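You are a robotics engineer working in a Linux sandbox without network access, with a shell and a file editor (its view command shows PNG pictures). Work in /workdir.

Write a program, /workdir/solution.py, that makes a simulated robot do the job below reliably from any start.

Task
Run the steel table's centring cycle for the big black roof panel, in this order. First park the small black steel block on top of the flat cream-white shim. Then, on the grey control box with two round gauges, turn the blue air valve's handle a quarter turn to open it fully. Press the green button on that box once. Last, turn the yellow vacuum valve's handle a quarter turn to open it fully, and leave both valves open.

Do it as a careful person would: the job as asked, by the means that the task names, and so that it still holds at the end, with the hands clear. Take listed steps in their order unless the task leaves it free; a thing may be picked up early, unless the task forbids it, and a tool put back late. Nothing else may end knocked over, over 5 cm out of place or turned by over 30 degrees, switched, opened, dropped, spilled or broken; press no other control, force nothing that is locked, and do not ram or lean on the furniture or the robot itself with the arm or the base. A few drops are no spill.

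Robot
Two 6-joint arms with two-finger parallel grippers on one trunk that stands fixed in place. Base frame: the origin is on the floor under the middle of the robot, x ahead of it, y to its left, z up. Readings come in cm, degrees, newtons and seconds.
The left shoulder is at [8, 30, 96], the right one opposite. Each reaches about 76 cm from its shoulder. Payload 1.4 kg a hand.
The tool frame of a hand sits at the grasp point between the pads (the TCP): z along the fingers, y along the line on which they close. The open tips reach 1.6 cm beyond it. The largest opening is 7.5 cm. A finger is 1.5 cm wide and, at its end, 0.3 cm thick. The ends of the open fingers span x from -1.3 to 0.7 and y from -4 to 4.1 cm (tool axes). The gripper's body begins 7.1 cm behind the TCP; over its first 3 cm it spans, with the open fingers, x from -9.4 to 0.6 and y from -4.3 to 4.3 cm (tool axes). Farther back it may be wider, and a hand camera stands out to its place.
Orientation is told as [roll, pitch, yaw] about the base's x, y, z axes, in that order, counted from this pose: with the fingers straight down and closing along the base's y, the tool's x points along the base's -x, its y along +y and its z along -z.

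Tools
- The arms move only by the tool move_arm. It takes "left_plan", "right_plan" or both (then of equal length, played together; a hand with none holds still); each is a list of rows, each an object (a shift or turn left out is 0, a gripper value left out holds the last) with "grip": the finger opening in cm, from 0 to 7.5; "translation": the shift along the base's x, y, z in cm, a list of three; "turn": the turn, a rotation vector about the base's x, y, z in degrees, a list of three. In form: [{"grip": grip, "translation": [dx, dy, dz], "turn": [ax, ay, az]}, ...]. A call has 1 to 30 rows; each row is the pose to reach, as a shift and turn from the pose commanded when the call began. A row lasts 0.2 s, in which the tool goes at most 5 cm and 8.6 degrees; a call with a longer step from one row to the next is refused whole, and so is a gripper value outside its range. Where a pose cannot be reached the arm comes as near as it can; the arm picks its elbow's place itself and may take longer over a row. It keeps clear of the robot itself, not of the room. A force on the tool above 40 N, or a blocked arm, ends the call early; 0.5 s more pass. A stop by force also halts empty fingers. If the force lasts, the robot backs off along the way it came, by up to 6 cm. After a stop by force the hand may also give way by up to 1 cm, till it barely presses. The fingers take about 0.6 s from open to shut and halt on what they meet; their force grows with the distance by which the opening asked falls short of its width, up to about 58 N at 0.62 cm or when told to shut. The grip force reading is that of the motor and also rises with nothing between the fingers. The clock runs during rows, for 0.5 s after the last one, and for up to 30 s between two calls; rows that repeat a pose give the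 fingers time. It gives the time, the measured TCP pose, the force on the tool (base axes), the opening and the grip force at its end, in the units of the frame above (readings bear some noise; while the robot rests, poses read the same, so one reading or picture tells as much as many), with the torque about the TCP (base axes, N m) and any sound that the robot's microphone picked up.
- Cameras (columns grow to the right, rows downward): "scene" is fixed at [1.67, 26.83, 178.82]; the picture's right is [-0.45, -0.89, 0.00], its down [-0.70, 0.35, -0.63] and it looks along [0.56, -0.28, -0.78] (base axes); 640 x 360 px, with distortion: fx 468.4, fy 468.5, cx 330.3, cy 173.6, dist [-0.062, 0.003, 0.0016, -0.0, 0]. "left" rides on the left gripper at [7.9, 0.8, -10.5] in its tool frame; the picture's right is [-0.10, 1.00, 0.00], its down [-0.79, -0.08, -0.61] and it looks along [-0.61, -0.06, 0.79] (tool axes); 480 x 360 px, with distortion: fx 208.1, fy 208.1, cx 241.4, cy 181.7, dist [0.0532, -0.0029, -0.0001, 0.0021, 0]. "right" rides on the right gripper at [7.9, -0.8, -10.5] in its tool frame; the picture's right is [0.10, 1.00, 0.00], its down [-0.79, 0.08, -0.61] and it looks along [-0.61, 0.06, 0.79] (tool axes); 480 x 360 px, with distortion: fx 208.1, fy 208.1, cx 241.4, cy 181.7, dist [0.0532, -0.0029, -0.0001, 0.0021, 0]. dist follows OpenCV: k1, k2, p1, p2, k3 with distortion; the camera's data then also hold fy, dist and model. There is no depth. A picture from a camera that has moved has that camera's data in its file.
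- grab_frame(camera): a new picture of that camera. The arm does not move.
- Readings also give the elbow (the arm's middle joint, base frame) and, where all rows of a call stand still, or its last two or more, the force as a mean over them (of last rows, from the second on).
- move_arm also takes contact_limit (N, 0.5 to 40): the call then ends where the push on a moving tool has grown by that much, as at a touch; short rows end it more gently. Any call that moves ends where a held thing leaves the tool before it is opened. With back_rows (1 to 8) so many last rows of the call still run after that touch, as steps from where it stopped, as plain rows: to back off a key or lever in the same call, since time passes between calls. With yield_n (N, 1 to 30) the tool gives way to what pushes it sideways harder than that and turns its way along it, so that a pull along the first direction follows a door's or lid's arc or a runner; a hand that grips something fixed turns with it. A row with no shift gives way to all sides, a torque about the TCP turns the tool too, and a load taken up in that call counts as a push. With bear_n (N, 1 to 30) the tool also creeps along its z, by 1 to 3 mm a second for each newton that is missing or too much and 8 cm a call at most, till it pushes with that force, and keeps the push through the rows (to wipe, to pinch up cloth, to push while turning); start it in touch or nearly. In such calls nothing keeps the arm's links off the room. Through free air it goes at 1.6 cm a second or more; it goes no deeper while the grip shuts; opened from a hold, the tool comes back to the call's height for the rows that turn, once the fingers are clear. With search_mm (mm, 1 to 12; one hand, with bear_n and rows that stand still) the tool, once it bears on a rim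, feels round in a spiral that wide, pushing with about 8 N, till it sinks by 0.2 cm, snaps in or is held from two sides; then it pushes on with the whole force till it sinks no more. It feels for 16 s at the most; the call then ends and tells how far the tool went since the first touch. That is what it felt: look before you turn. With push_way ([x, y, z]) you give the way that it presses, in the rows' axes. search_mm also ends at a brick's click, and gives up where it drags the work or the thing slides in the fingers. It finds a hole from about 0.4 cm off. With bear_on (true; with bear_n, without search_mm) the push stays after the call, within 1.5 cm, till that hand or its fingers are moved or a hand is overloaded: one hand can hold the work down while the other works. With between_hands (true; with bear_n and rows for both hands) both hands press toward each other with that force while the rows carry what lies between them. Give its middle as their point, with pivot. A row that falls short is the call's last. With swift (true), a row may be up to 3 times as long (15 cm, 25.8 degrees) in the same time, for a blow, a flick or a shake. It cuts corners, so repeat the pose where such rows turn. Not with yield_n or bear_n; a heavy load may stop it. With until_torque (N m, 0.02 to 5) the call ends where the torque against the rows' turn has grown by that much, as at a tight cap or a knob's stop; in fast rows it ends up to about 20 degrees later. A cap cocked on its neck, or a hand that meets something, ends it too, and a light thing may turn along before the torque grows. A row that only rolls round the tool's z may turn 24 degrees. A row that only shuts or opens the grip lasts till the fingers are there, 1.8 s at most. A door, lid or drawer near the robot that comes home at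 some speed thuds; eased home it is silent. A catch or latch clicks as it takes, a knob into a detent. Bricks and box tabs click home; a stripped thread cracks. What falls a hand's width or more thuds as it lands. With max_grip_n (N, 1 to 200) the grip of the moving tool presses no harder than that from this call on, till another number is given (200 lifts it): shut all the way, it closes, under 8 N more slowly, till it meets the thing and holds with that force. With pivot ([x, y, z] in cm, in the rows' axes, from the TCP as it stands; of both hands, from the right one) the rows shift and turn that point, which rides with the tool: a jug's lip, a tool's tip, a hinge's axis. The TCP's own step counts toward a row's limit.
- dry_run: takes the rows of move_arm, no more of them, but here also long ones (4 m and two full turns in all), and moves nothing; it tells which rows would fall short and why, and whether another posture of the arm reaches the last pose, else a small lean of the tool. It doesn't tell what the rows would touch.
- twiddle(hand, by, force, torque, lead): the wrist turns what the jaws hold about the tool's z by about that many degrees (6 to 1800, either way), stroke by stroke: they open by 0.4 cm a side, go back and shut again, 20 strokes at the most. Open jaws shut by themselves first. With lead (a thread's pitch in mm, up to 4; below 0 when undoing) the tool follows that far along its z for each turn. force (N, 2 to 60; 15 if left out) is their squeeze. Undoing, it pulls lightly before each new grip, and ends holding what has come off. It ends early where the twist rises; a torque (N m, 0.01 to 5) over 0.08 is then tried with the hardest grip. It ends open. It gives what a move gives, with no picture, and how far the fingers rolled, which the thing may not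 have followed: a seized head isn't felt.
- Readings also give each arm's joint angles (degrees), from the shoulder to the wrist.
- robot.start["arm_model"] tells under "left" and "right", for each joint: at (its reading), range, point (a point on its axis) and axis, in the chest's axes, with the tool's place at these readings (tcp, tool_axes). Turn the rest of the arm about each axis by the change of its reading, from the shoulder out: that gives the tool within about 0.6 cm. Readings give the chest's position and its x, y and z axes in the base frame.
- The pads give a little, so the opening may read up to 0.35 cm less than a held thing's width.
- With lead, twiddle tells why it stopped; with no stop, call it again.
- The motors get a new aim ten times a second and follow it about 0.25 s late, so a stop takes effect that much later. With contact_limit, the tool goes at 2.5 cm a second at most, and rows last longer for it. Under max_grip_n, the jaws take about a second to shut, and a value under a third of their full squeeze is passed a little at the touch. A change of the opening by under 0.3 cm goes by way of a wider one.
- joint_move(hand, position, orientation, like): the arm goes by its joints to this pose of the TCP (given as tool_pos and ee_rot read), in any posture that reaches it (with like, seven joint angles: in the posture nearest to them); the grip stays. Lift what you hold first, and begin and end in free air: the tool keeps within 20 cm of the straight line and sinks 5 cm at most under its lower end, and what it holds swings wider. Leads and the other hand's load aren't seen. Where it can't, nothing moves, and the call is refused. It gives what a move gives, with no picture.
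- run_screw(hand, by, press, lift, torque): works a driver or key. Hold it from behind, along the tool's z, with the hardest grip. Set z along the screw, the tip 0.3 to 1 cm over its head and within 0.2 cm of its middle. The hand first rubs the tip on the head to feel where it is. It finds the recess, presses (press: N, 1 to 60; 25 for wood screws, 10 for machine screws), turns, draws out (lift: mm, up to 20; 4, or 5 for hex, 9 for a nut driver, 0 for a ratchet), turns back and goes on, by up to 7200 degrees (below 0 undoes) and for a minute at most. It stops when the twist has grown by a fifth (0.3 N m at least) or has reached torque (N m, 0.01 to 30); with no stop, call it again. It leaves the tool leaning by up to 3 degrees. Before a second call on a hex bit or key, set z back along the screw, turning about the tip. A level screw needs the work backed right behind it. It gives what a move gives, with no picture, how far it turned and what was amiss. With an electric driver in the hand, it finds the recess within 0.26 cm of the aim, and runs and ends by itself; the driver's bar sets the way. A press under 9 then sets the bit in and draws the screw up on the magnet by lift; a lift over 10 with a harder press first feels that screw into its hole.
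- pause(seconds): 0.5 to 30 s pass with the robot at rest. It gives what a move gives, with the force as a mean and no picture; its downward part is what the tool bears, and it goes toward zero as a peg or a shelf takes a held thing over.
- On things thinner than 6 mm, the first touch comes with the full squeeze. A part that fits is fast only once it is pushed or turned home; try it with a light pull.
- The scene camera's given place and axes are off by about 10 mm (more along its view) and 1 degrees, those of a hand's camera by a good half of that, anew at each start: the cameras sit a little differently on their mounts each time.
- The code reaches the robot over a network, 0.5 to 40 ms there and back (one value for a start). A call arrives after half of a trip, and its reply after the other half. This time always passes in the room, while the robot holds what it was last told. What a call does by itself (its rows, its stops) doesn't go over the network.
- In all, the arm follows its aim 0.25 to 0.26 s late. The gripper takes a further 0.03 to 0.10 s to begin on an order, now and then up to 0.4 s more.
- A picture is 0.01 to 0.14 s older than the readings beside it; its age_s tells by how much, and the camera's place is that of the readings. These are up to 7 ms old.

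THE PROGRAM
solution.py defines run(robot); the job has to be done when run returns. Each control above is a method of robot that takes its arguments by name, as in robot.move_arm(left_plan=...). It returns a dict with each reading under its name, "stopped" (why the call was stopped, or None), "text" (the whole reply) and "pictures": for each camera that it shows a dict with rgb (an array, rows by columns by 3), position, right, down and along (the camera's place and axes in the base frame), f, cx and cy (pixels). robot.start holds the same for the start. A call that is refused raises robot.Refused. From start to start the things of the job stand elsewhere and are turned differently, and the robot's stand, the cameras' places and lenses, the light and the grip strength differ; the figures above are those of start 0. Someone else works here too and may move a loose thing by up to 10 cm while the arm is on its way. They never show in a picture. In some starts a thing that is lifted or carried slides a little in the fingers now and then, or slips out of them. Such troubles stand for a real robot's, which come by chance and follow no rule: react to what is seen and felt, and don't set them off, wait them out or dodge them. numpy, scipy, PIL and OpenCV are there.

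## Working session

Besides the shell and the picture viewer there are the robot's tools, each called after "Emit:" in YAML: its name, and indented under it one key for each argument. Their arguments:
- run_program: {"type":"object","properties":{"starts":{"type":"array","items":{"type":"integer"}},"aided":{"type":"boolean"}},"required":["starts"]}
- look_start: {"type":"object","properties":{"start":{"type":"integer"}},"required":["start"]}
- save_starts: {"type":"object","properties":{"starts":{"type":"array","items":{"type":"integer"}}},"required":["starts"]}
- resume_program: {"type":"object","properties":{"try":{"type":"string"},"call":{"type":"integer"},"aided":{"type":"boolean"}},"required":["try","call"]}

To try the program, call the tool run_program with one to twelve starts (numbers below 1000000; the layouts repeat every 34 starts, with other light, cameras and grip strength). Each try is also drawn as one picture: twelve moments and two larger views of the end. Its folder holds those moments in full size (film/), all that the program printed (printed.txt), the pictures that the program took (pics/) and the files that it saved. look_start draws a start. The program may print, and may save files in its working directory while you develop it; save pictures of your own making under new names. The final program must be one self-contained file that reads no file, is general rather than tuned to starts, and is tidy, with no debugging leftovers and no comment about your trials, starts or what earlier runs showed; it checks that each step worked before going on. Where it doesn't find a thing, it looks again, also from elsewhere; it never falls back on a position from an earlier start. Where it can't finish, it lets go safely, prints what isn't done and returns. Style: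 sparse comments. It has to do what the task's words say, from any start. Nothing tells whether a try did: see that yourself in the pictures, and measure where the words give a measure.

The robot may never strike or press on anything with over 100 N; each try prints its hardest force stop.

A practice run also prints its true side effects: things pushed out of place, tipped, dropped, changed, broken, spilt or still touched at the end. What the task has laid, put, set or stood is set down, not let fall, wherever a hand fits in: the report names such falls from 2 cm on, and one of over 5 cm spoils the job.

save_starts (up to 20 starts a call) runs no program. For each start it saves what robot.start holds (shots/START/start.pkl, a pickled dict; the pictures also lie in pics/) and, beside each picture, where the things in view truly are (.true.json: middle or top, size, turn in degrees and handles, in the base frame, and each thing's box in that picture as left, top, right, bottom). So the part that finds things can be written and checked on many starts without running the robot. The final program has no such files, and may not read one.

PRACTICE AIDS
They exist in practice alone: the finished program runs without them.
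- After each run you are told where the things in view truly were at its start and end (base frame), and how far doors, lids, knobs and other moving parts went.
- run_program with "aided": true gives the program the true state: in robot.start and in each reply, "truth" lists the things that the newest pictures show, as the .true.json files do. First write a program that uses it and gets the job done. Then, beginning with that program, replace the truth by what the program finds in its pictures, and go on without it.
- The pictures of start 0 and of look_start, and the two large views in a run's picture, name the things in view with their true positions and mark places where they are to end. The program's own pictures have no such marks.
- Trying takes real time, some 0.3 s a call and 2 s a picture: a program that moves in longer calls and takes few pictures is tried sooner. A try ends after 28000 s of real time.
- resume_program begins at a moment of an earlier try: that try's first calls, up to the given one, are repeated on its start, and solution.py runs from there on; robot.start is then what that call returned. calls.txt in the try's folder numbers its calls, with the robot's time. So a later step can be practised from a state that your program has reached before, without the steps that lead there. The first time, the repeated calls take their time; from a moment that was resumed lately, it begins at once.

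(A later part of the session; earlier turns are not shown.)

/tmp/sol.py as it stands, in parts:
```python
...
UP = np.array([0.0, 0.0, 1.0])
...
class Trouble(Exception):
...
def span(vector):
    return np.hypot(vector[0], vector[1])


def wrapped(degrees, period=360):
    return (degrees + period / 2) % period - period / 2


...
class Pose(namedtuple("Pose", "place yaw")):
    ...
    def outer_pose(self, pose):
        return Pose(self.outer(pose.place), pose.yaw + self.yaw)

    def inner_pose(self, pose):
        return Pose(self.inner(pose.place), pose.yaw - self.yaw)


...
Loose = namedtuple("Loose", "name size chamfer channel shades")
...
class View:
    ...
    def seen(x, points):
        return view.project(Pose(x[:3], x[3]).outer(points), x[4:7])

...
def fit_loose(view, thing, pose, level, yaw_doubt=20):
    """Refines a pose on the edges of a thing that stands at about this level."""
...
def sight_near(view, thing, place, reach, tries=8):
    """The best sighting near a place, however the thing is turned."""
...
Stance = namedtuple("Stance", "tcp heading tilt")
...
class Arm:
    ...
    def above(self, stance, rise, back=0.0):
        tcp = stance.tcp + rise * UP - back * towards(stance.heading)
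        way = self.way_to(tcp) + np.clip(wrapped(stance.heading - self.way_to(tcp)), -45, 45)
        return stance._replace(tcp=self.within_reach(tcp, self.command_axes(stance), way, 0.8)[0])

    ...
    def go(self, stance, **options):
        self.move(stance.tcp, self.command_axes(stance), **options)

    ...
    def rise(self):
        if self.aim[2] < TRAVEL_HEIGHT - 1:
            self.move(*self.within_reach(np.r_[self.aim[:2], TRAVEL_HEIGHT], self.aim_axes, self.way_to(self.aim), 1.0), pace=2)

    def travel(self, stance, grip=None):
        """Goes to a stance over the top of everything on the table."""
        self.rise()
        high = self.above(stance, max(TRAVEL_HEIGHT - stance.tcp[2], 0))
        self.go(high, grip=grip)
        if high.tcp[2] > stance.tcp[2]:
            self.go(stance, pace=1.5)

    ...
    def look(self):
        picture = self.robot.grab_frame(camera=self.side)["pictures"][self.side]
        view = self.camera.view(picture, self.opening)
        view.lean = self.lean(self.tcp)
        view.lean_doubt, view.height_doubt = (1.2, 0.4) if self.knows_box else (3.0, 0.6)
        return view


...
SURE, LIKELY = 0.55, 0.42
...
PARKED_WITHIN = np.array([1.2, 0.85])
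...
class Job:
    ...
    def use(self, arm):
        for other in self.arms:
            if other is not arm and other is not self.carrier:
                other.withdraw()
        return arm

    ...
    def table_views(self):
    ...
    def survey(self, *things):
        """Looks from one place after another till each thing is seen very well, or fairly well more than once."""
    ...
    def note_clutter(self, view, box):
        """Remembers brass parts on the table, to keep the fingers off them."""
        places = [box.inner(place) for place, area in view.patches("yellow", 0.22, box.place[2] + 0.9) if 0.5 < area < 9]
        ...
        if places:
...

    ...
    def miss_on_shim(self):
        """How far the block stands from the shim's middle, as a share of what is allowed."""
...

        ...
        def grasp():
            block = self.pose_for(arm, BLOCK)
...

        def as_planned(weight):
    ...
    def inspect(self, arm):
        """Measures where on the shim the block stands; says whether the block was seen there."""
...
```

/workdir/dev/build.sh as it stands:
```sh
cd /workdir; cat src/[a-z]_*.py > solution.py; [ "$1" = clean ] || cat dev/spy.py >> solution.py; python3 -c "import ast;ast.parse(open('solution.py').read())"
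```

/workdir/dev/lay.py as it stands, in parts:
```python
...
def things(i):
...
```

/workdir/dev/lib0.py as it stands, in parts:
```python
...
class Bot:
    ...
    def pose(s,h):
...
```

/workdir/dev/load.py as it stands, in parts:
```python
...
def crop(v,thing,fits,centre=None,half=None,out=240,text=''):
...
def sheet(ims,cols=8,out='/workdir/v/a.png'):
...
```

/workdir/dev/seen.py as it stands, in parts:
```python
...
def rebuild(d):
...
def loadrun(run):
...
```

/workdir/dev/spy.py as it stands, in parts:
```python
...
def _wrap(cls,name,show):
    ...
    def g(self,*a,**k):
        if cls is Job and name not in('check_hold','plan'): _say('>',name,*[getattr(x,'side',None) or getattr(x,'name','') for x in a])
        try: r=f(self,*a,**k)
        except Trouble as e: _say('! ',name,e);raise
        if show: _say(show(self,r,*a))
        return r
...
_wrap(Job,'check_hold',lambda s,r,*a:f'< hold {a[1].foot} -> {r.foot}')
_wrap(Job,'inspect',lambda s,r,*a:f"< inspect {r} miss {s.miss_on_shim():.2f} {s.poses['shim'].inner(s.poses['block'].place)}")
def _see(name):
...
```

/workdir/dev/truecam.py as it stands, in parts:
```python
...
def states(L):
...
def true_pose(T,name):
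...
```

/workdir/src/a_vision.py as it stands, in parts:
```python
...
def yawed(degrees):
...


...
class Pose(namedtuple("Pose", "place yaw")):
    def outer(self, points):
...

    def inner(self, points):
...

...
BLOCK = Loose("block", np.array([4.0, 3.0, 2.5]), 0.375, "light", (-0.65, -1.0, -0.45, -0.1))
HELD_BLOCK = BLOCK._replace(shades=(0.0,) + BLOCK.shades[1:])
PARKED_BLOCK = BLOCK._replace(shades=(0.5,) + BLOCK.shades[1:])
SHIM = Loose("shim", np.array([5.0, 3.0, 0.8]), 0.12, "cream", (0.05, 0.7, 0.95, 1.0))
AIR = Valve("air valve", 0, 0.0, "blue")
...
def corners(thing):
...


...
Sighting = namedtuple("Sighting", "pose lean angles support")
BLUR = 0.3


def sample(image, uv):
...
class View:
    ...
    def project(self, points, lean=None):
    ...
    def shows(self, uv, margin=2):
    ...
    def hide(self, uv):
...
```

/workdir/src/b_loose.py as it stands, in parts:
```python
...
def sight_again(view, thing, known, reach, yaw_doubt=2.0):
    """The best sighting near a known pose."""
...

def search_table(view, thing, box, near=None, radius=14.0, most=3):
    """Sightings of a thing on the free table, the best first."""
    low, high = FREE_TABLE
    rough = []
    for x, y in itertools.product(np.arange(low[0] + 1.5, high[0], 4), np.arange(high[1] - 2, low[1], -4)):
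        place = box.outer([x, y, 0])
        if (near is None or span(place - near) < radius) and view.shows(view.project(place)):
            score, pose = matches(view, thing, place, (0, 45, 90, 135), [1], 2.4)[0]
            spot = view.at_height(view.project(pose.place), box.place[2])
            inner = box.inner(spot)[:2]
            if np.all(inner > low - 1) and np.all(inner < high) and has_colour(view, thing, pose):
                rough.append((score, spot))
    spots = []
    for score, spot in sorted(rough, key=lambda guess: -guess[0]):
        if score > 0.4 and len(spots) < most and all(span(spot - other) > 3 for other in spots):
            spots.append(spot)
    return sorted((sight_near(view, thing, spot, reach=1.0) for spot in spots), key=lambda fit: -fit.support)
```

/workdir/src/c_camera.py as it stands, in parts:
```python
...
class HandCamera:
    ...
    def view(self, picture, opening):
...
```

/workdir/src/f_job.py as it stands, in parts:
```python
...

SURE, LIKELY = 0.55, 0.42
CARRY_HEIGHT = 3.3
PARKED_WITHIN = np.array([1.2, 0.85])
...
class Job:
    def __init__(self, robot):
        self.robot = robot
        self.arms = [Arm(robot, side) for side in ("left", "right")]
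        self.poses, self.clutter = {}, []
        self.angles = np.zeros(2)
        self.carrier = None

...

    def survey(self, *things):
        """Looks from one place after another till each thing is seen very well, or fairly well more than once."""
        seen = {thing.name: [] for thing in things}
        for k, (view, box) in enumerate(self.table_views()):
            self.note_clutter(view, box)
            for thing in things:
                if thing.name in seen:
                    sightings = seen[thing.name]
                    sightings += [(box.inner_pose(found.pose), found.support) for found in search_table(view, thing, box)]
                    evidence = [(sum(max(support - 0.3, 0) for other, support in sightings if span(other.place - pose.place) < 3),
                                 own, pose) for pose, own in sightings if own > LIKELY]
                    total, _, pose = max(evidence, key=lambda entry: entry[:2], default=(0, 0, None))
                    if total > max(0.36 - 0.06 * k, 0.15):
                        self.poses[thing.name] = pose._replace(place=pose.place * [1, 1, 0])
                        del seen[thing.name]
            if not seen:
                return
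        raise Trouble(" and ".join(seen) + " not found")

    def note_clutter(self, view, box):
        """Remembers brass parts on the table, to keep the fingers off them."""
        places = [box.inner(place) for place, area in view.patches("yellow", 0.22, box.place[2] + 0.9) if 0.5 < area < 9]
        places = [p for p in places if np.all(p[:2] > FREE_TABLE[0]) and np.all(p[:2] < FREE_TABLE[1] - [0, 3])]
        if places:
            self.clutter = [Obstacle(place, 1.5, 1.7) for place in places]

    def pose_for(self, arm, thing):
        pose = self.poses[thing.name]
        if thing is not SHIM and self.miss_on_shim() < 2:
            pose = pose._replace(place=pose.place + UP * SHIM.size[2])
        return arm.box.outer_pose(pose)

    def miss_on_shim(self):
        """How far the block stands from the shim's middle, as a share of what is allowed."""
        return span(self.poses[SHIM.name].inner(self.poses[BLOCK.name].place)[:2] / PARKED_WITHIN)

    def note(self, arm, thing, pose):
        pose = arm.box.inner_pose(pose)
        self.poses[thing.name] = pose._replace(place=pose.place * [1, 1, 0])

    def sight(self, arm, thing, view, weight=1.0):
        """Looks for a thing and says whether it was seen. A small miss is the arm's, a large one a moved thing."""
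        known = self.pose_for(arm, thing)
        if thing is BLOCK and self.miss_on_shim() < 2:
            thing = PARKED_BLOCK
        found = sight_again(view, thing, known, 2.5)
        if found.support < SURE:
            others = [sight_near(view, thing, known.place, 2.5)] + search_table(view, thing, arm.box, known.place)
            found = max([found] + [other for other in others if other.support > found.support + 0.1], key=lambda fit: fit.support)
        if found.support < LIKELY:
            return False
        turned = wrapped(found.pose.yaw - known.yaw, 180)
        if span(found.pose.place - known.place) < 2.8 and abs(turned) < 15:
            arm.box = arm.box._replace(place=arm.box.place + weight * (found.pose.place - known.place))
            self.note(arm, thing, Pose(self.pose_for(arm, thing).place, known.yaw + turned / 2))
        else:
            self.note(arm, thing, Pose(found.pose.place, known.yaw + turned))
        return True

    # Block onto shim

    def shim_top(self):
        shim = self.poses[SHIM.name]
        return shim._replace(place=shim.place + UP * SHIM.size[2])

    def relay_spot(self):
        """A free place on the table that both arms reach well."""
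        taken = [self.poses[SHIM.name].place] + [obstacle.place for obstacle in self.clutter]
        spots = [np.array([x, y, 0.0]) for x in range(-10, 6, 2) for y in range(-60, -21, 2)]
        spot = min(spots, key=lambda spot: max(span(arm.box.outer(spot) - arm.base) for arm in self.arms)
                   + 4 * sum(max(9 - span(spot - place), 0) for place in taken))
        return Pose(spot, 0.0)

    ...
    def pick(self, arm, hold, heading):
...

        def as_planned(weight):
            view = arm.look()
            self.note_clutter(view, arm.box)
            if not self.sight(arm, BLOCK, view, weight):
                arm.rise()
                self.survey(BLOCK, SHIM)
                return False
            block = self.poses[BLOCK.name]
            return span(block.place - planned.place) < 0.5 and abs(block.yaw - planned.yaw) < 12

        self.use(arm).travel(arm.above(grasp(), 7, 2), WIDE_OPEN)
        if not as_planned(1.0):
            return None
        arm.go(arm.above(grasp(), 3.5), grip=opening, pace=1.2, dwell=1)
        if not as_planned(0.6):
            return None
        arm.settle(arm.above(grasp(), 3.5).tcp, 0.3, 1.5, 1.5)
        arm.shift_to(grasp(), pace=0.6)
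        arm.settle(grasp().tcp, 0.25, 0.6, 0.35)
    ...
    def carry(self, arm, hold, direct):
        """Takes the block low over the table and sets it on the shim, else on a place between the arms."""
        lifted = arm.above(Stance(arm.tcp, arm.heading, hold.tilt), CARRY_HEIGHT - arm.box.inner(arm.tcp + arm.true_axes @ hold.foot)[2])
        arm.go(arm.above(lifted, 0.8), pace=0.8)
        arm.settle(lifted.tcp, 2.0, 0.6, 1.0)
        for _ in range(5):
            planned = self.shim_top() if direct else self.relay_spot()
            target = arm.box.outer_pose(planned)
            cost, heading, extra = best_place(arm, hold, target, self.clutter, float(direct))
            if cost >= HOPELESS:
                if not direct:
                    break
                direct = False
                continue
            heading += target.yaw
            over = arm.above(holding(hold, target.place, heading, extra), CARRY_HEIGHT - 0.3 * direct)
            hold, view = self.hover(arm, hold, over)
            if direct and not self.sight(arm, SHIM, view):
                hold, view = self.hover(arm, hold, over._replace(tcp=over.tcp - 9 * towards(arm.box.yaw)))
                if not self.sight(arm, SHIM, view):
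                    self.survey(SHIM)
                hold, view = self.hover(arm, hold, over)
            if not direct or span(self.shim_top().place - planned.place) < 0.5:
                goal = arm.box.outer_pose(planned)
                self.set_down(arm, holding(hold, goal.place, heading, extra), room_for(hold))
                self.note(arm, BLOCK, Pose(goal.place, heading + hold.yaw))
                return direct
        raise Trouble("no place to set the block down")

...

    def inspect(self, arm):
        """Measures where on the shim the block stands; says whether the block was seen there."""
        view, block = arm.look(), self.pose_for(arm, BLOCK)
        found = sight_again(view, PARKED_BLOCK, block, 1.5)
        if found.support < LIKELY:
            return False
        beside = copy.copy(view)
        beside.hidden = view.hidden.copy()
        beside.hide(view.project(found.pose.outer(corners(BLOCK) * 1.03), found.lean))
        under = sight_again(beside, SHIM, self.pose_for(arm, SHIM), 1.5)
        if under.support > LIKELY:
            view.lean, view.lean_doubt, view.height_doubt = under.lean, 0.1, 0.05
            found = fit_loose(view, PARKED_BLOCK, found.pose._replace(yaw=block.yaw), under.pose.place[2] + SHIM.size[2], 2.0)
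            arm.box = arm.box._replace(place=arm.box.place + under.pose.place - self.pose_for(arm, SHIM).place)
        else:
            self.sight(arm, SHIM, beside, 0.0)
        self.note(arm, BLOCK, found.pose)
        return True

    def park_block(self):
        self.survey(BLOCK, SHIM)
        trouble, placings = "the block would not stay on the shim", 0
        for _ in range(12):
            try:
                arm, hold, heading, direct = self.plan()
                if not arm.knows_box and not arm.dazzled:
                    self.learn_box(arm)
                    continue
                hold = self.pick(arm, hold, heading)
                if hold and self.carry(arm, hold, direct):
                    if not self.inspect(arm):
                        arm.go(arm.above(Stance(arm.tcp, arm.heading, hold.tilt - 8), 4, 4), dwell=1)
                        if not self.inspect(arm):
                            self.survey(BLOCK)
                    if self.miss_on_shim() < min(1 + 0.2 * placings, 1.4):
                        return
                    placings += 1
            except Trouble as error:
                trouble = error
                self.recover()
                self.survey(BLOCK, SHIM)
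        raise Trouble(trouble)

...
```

View /workdir/v/a.png

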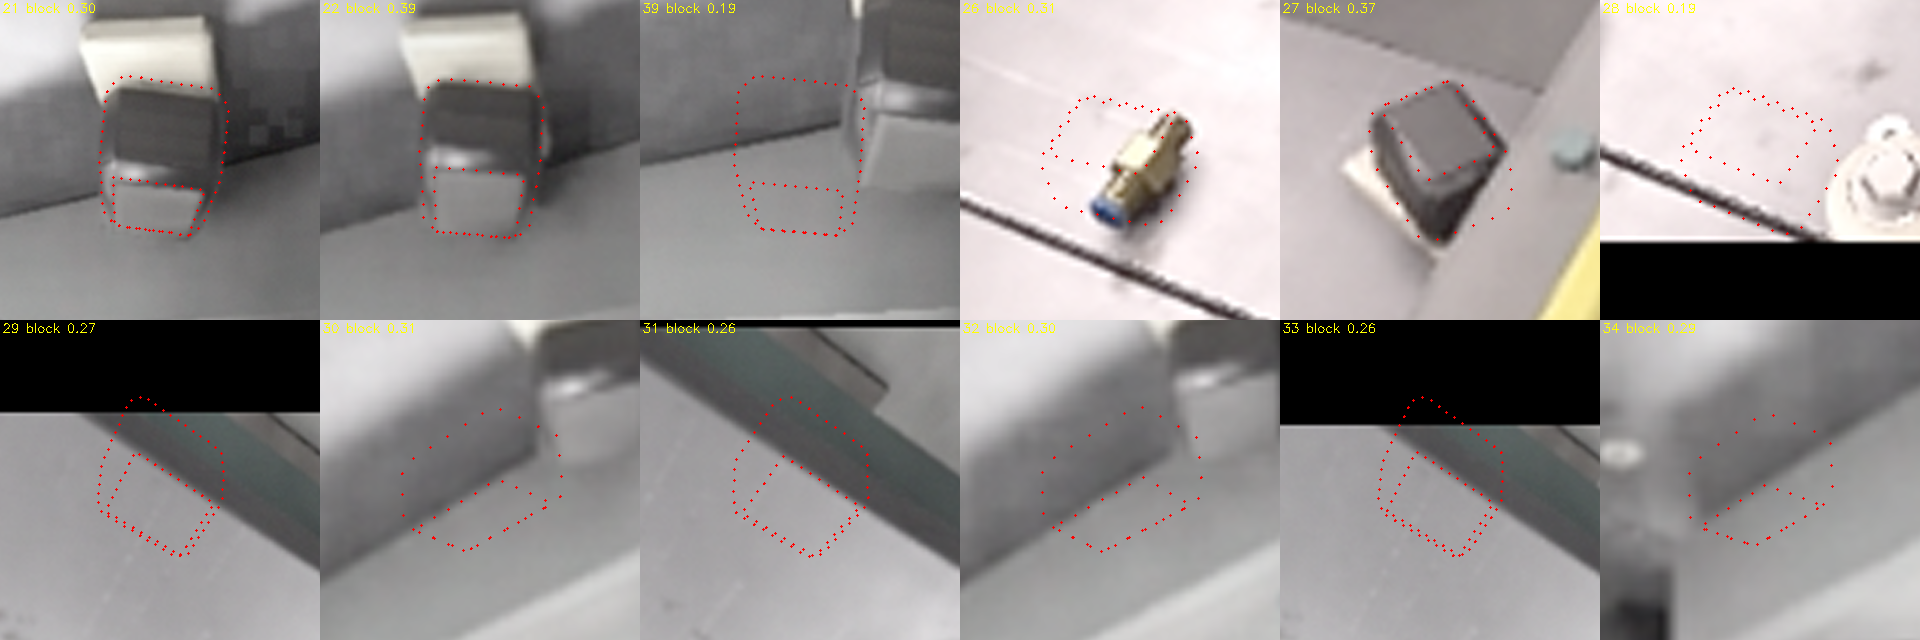

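```bash
cd /workdir && cat > dev/ed.py <<'E'
A,B,C,D,E,F,S=['/workdir/'+f for f in('src/a_vision.py','src/b_loose.py','src/c_camera.py','src/d_arm.py','src/e_plan.py','src/f_job.py','dev/spy.py')]
def sub(f,a,b,n=1):
    s=open(f).read();assert a in s,(f,a);open(f,'w').write(s.replace(a,b) if n==0 else s.replace(a,b,n))
def between(f,a,b,new):
    s=open(f).read();i=s.index(a);j=s.index(b,i);open(f,'w').write(s[:i]+new+s[j:])
E
python3 - <<'E'
import sys;sys.path[:0]=['dev']
from ed import *
sub(B,'def search_table','''def place_on_shim(view, shim, yaw):
    """Where the block stands, judged by the part of a sighted shim that it hides; None if nothing fits."""
    def covered(points, spots):
        hull = cv2.convexHull(view.project(points, shim.lean).astype(np.float32))[:, 0]
        side = np.roll(hull, -1, axis=0) - hull
        inward = side[:, ::-1] * [-1, 1] / (np.linalg.norm(side, axis=1, keepdims=True) + 1e-9)
        return (spots @ inward.T - (hull * inward).sum(1)).min(1)

    points = shim.pose.outer(corners(SHIM))
    uv = view.project(points, shim.lean)
    spots = np.stack(np.meshgrid(*np.linspace(uv.min(0), uv.max(0), 40).T), -1).reshape(-1, 2)
    spots = spots[(covered(points, spots) > 1) & view.shows(spots)]
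    if len(spots) < 100:
        return None
    cream = sample(view.channels["cream"], spots)
    low, high = np.percentile(cream, (8, 95))
    dark = np.clip(1.5 - 3 * (cream - low) / max(high - low, 1), 0, 1)
    block, options = corners(BLOCK) @ yawed(yaw).T, []
    for x, y in itertools.product(np.arange(-3.6, 3.7, 0.2), repeat=2):
        place = shim.pose.outer([x, y, SHIM.size[2]])
        hidden = np.clip(0.5 + covered(block + place, spots) / 2, 0, 1)
        options.append((np.abs(hidden - dark).mean() + 0.004 * np.hypot(x, y), place))
    misfit, place = min(options, key=lambda option: option[0])
    place_on_shim.debug = (misfit, high - low, dark.mean())
    return place if misfit < 0.2 and high - low > 20 else None


def search_table''')
E
cat > dev/t_on.py <<'E'
import sys;sys.path[:0]=['/workdir/dev']
from truecam import *
import glob,os
ims=[]
for f in sorted(sum([glob.glob(f'runs/{p}*') for p in sys.argv[1:]],[])):
    run=os.path.basename(f);L,S=loadrun(run+'/');ST=states(L);done=set()
    for name,call,d,a,kw,r in S:
        T,rep=ST[call]
        if name!='sight_again' or call in done or len(done)>2 or T['setting block']['centre'][2]!=92.0 or rep['left_opening']<7 or rep['right_opening']<7: continue
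        done.add(call);v=rebuild(d);tb,ts=true_pose(T,'block'),true_pose(T,'shim');known=Pose(*a[1]);off=known.place-(tb.place if a[0]=='block' else ts.place)
        if len(done)==1: off0=off
        d2=dict(d);d2['hidden']=d['hidden'].copy();b=rebuild(d2);b.hide(v.project((tb.outer(corners(BLOCK)*1.1)+off0)))
        s=sight_again(b,SHIM,Pose(ts.place+off0,ts.yaw),2.5);p=place_on_shim(v,s,tb.yaw+2)
        print(run[4:],call,f'{s.support:.2f}','true',ts.inner(tb.place)[:2],'err',None if p is None else s.pose.inner(p)[:2]-ts.inner(tb.place)[:2],np.array(place_on_shim.debug))
        ims.append(crop(v,SHIM,[s],out=200,text=run[9:]))
sheet(ims,8)
E
python3 dev/t_on.py 012 013
```

```text
start10 32 0.62 true [ 0.13 -0.06] err [0.67 0.06] [ 0.03 71.06  0.35]
start13 36 0.73 true [-0.04 -0.64] err [-0.16 -0.36] [ 0.02 77.83  0.24]
start30 29 0.58 true [0.26 0.33] err [-0.06  0.07] [ 0.05 76.79  0.35]
start36 25 0.45 true [0.19 0.47] err [ 0.01 -0.27] [ 0.11 77.83  0.53]
start103 24 0.47 true [ 0.22 -0.05] err [0.18 0.05] [ 0.04 63.83  0.5 ]
start105 24 0.50 true [-0.36 -0.04] err [0.16 0.24] [ 0.06 60.37  0.52]
start106 26 0.49 true [-0.28 -0.35] err [-0.52  0.15] [ 0.04 79.12  0.45]
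start107 26 0.58 true [-0.01 -0.1 ] err [-0.39 -0.1 ] [ 0.04 68.75  0.39]
start108 23 0.44 true [-0.3  0.2] err [0.3 0.2] [ 0.13 72.11  0.52]
start109 28 0.53 true [-0.4  0.1] err [0.4 0.1] [ 0.04 71.82  0.47]
start110 30 0.50 true [ 0.45 -0.02] err [0.35 0.22] [ 0.02 61.02  0.42]
start110 32 0.60 true [ 0.45 -0.02] err [0.55 0.22] [ 0.03 61.5   0.41]
start110 48 0.34 true [ 0.45 -0.02] err [0.35 0.22] [ 0.04 58.12  0.4 ]
start111 24 0.54 true [ 0.19 -0.06] err [-0.19  0.26] [ 0.04 71.91  0.49]
```

```bash
cd /workdir && python3 - <<'E'
import sys;sys.path[:0]=['dev']
from ed import *
between(A,'HELD_BLOCK =','SHIM = Loose(','''RAISED_BLOCK = BLOCK._replace(shades=(0.0,) + BLOCK.shades[1:])
''')
sub(B,'''    place_on_shim.debug = (misfit, high - low, dark.mean())
    return place if misfit < 0.2 and high - low > 20 else None
''','''    if misfit > 0.22 or high - low < 20:
        return None
    steady = copy.copy(view)
    steady.lean, steady.lean_doubt, steady.height_doubt = shim.lean, 0.1, 0.05
    found = fit_loose(steady, RAISED_BLOCK, Pose(place, yaw), place[2], 2.0)
    return found.pose.place if found.support > FAINT and span(found.pose.place - place) < 1.2 else place
''')
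sub(A,'BLUR = 0.3\n','SURE, LIKELY, FAINT = 0.55, 0.42, 0.3\nBLUR = 0.3\n')
sub(F,'SURE, LIKELY = 0.55, 0.42\n','')
sub(F,'HELD_BLOCK','RAISED_BLOCK')
between(F,'    def pose_for','    # Block onto shim','''    def miss_on_shim(self):
        """How far the block stands from the shim's middle, as a share of what is allowed."""
        return span(self.poses[SHIM.name].inner(self.poses[BLOCK.name].place)[:2] / PARKED_WITHIN)

    def raised(self, thing):
        return thing is BLOCK and self.miss_on_shim() < 2

    def pose_for(self, arm, thing):
        pose = self.poses[thing.name]
        return arm.box.outer_pose(pose._replace(place=pose.place + UP * SHIM.size[2] * self.raised(thing)))

    def note(self, box, thing, pose):
        pose = box.inner_pose(pose)
        self.poses[thing.name] = pose._replace(place=pose.place * [1, 1, 0])

    def sight(self, arm, thing, view, weight=1.0):
        """Looks for a thing where it was, then round about. A small miss is the arm's, a large one a moved thing."""
        known = self.pose_for(arm, thing)
        model = RAISED_BLOCK if self.raised(thing) else thing
        found = sight_again(view, model, known, 2.5)
        if found.support < SURE:
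            others = [sight_near(view, model, known.place, 2.5)] + search_table(view, thing, arm.box, known.place)
            found = max([found] + [other for other in others if other.support > max(found.support + 0.1, LIKELY)],
                        key=lambda fit: fit.support)
        miss, turned = found.pose.place - known.place, wrapped(found.pose.yaw - known.yaw, 180)
        if found.support < (FAINT if span(miss) < 1.5 and abs(turned) < 8 else LIKELY):
            return None
        if span(miss) < 2.8 and abs(turned) < 15:
            self.note(arm.box, thing, known._replace(yaw=known.yaw + turned / 2))
            arm.box = arm.box._replace(place=arm.box.place + weight * miss)
        else:
            self.note(arm.box, thing, Pose(found.pose.place, known.yaw + turned))
        return found

    def sight_block(self, arm, weight=1.0):
        """Looks at the block, and at the shim too if it should stand on that; says whether it was seen."""
        view, block = arm.look(), self.pose_for(arm, BLOCK)
        self.note_clutter(view, arm.box)
        if self.raised(BLOCK):
            beside = copy.copy(view)
            beside.hidden = view.hidden.copy()
            beside.hide(view.project(block.outer(corners(BLOCK) * 1.1)))
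            shim = self.sight(arm, SHIM, beside)
            if shim:
                place = place_on_shim(view, shim, block.yaw)
                if place is not None:
                    self.note(arm.box, BLOCK, Pose(place, block.yaw))
                    return True
                weight = 0.0
        found = self.sight(arm, BLOCK, view, weight)
        if found and not weight:
            self.note(arm.box, BLOCK, found.pose)
        return bool(found)

''')
between(F,'        def as_planned','        self.use(arm).travel(arm.above(grasp(), 7','''        def as_planned(weight):
            if not self.sight_block(arm, weight):
                self.decoys.append(planned.place)
                arm.rise()
                self.survey(BLOCK)
                return False
            block = self.poses[BLOCK.name]
            return span(block.place - planned.place) < 1.0 and abs(wrapped(block.yaw - planned.yaw)) < 12

''')
between(F,'    def inspect','    def park_block','')
sub(F,'''                    if not self.inspect(arm):
                        arm.go(arm.above(Stance(arm.tcp, arm.heading, hold.tilt - 8), 4, 4), dwell=1)
                        if not self.inspect(arm):''','''                    if not self.sight_block(arm):
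                        arm.go(arm.above(Stance(arm.tcp, arm.heading, hold.tilt - 8), 4, 4), dwell=1)
                        if not self.sight_block(arm):''')
sub(F,'self.note(arm, BLOCK, Pose(goal','self.note(arm.box, BLOCK, Pose(goal')
sub(F,'self.poses, self.clutter = {}, []','self.poses, self.clutter, self.decoys = {}, [], []')
between(F,'    def survey(','    def note_clutter','''    def survey(self, *things):
        """Looks from one place after another till each thing is seen very well, or fairly well more than once."""
        def evidence(pose, sightings):
            backing = sum(max(support - FAINT, 0) for other, support in sightings if span(other.place - pose.place) < 3)
            return backing - 0.2 * sum(span(place - pose.place) < 3 for place in self.decoys)

        wanted = {thing.name: (thing, []) for thing in things}
        for k, (view, box) in enumerate(self.table_views()):
            self.note_clutter(view, box)
            for thing, sightings in list(wanted.values()):
                sightings += [(box.inner_pose(found.pose), found.support) for found in search_table(view, thing, box)]
                total, _, pose = max(((evidence(pose, sightings), own, pose) for pose, own in sightings),
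                                     key=lambda entry: entry[:2], default=(0, 0, None))
                if total > max(0.36 - 0.05 * k, 0.15):
                    self.poses[thing.name] = pose._replace(place=pose.place * [1, 1, 0])
                    del wanted[thing.name]
            if not wanted:
                return
        raise Trouble(" and ".join(wanted) + " not found")

''')
sub(S,'''_wrap(Job,'inspect',lambda s,r,*a:f"< inspect {r} miss''','''_wrap(Job,'sight_block',lambda s,r,*a:f"< {'inspect' if s.miss_on_shim()<3 else 'sight'} {r} miss''')
sub(S,"('check_hold','plan')","('check_hold','plan','sight_block')")
E
sh dev/build.sh && python3 -c "import solution"; python3 - <<'E'
import sys;sys.path[:0]=['/workdir/dev']
import pickle,os
os.chdir('/workdir')
from lay import things
for i in range(34):
    T=things(i);print(i,T['setting block']['centre'][:2],T['nylon shim']['centre'][:2],T['air valve']['centre'][:2],end=' | ')
E
```

```text
0 [56.4, -26.9] [49.6, -4.5] [58.6, 23.5] | 1 [57.3, -17.5] [56.3, -4.3] [58.6, 23.5] | 2 [61.3, -3.9] [54.0, -8.8] [58.6, 23.5] | 3 [59.6, -20.0] [47.8, -5.8] [58.6, 23.5] | 4 [53.1, -22.6] [58.5, -3.1] [58.6, 23.5] | 5 [54.4, -20.5] [64.8, -6.7] [58.6, 23.5] | 6 [54.8, -21.1] [48.2, -24.2] [58.6, 23.5] | 7 [63.1, -5.6] [55.9, 2.0] [58.6, 23.5] | 8 [54.8, 2.6] [55.8, 10.0] [63.6, 28.5] | 9 [55.4, -16.0] [56.8, -7.5] [58.6, 23.5] | 10 [61.6, -16.0] [62.5, 8.7] [63.6, 28.5] | 11 [61.6, -3.7] [53.3, -6.8] [58.6, 23.5] | 12 [50.7, -15.6] [55.9, 0.8] [58.6, 23.5] | 13 [66.5, -16.0] [68.5, -6.6] [63.6, 28.5] | 14 [59.8, -6.8] [52.1, -13.3] [58.6, 23.5] | 15 [55.5, -14.3] [50.2, -6.8] [58.6, 23.5] | 16 [48.2, -14.6] [59.9, -5.2] [58.6, 23.5] | 17 [56.5, -11.5] [56.5, 7.4] [63.6, 28.5] | 18 [55.4, -20.4] [48.5, -5.4] [58.6, 23.5] | 19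 [48.0, -33.5] [51.4, -6.5] [58.6, 23.5] | 20 [57.1, -19.5] [49.4, -15.2] [58.6, 23.5] | 21 [61.4, -7.2] [56.4, 2.6] [58.6, 23.5] | 22 [53.1, 0.4] [63.6, 1.7] [58.6, 33.5] | 23 [56.8, -20.8] [57.0, 5.9] [63.6, 28.5] | 24 [50.1, -18.0] [59.2, 2.1] [58.6, 23.5] | 25 [55.5, -21.2] [53.8, 7.7] [63.6, 28.5] | 26 [51.6, -23.1] [48.4, -1.3] [53.6, 28.5] | 27 [64.0, -18.0] [63.6, 3.4] [58.6, 23.5] | 28 [35.2, -50.2] [51.5, -38.5] [65.2, -17.8] | 29 [51.9, -13.8] [59.7, -7.9] [58.6, 23.5] | 30 [65.6, 0.1] [57.5, 0.4] [63.6, 23.5] | 31 [46.2, -39.1] [52.9, -42.3] [65.2, -17.8] | 32 [49.3, -19.9] [59.6, 4.4] [58.6, 23.5] | 33 [48.0, -24.4] [55.7, 1.2] [58.6, 23.5] | 
```

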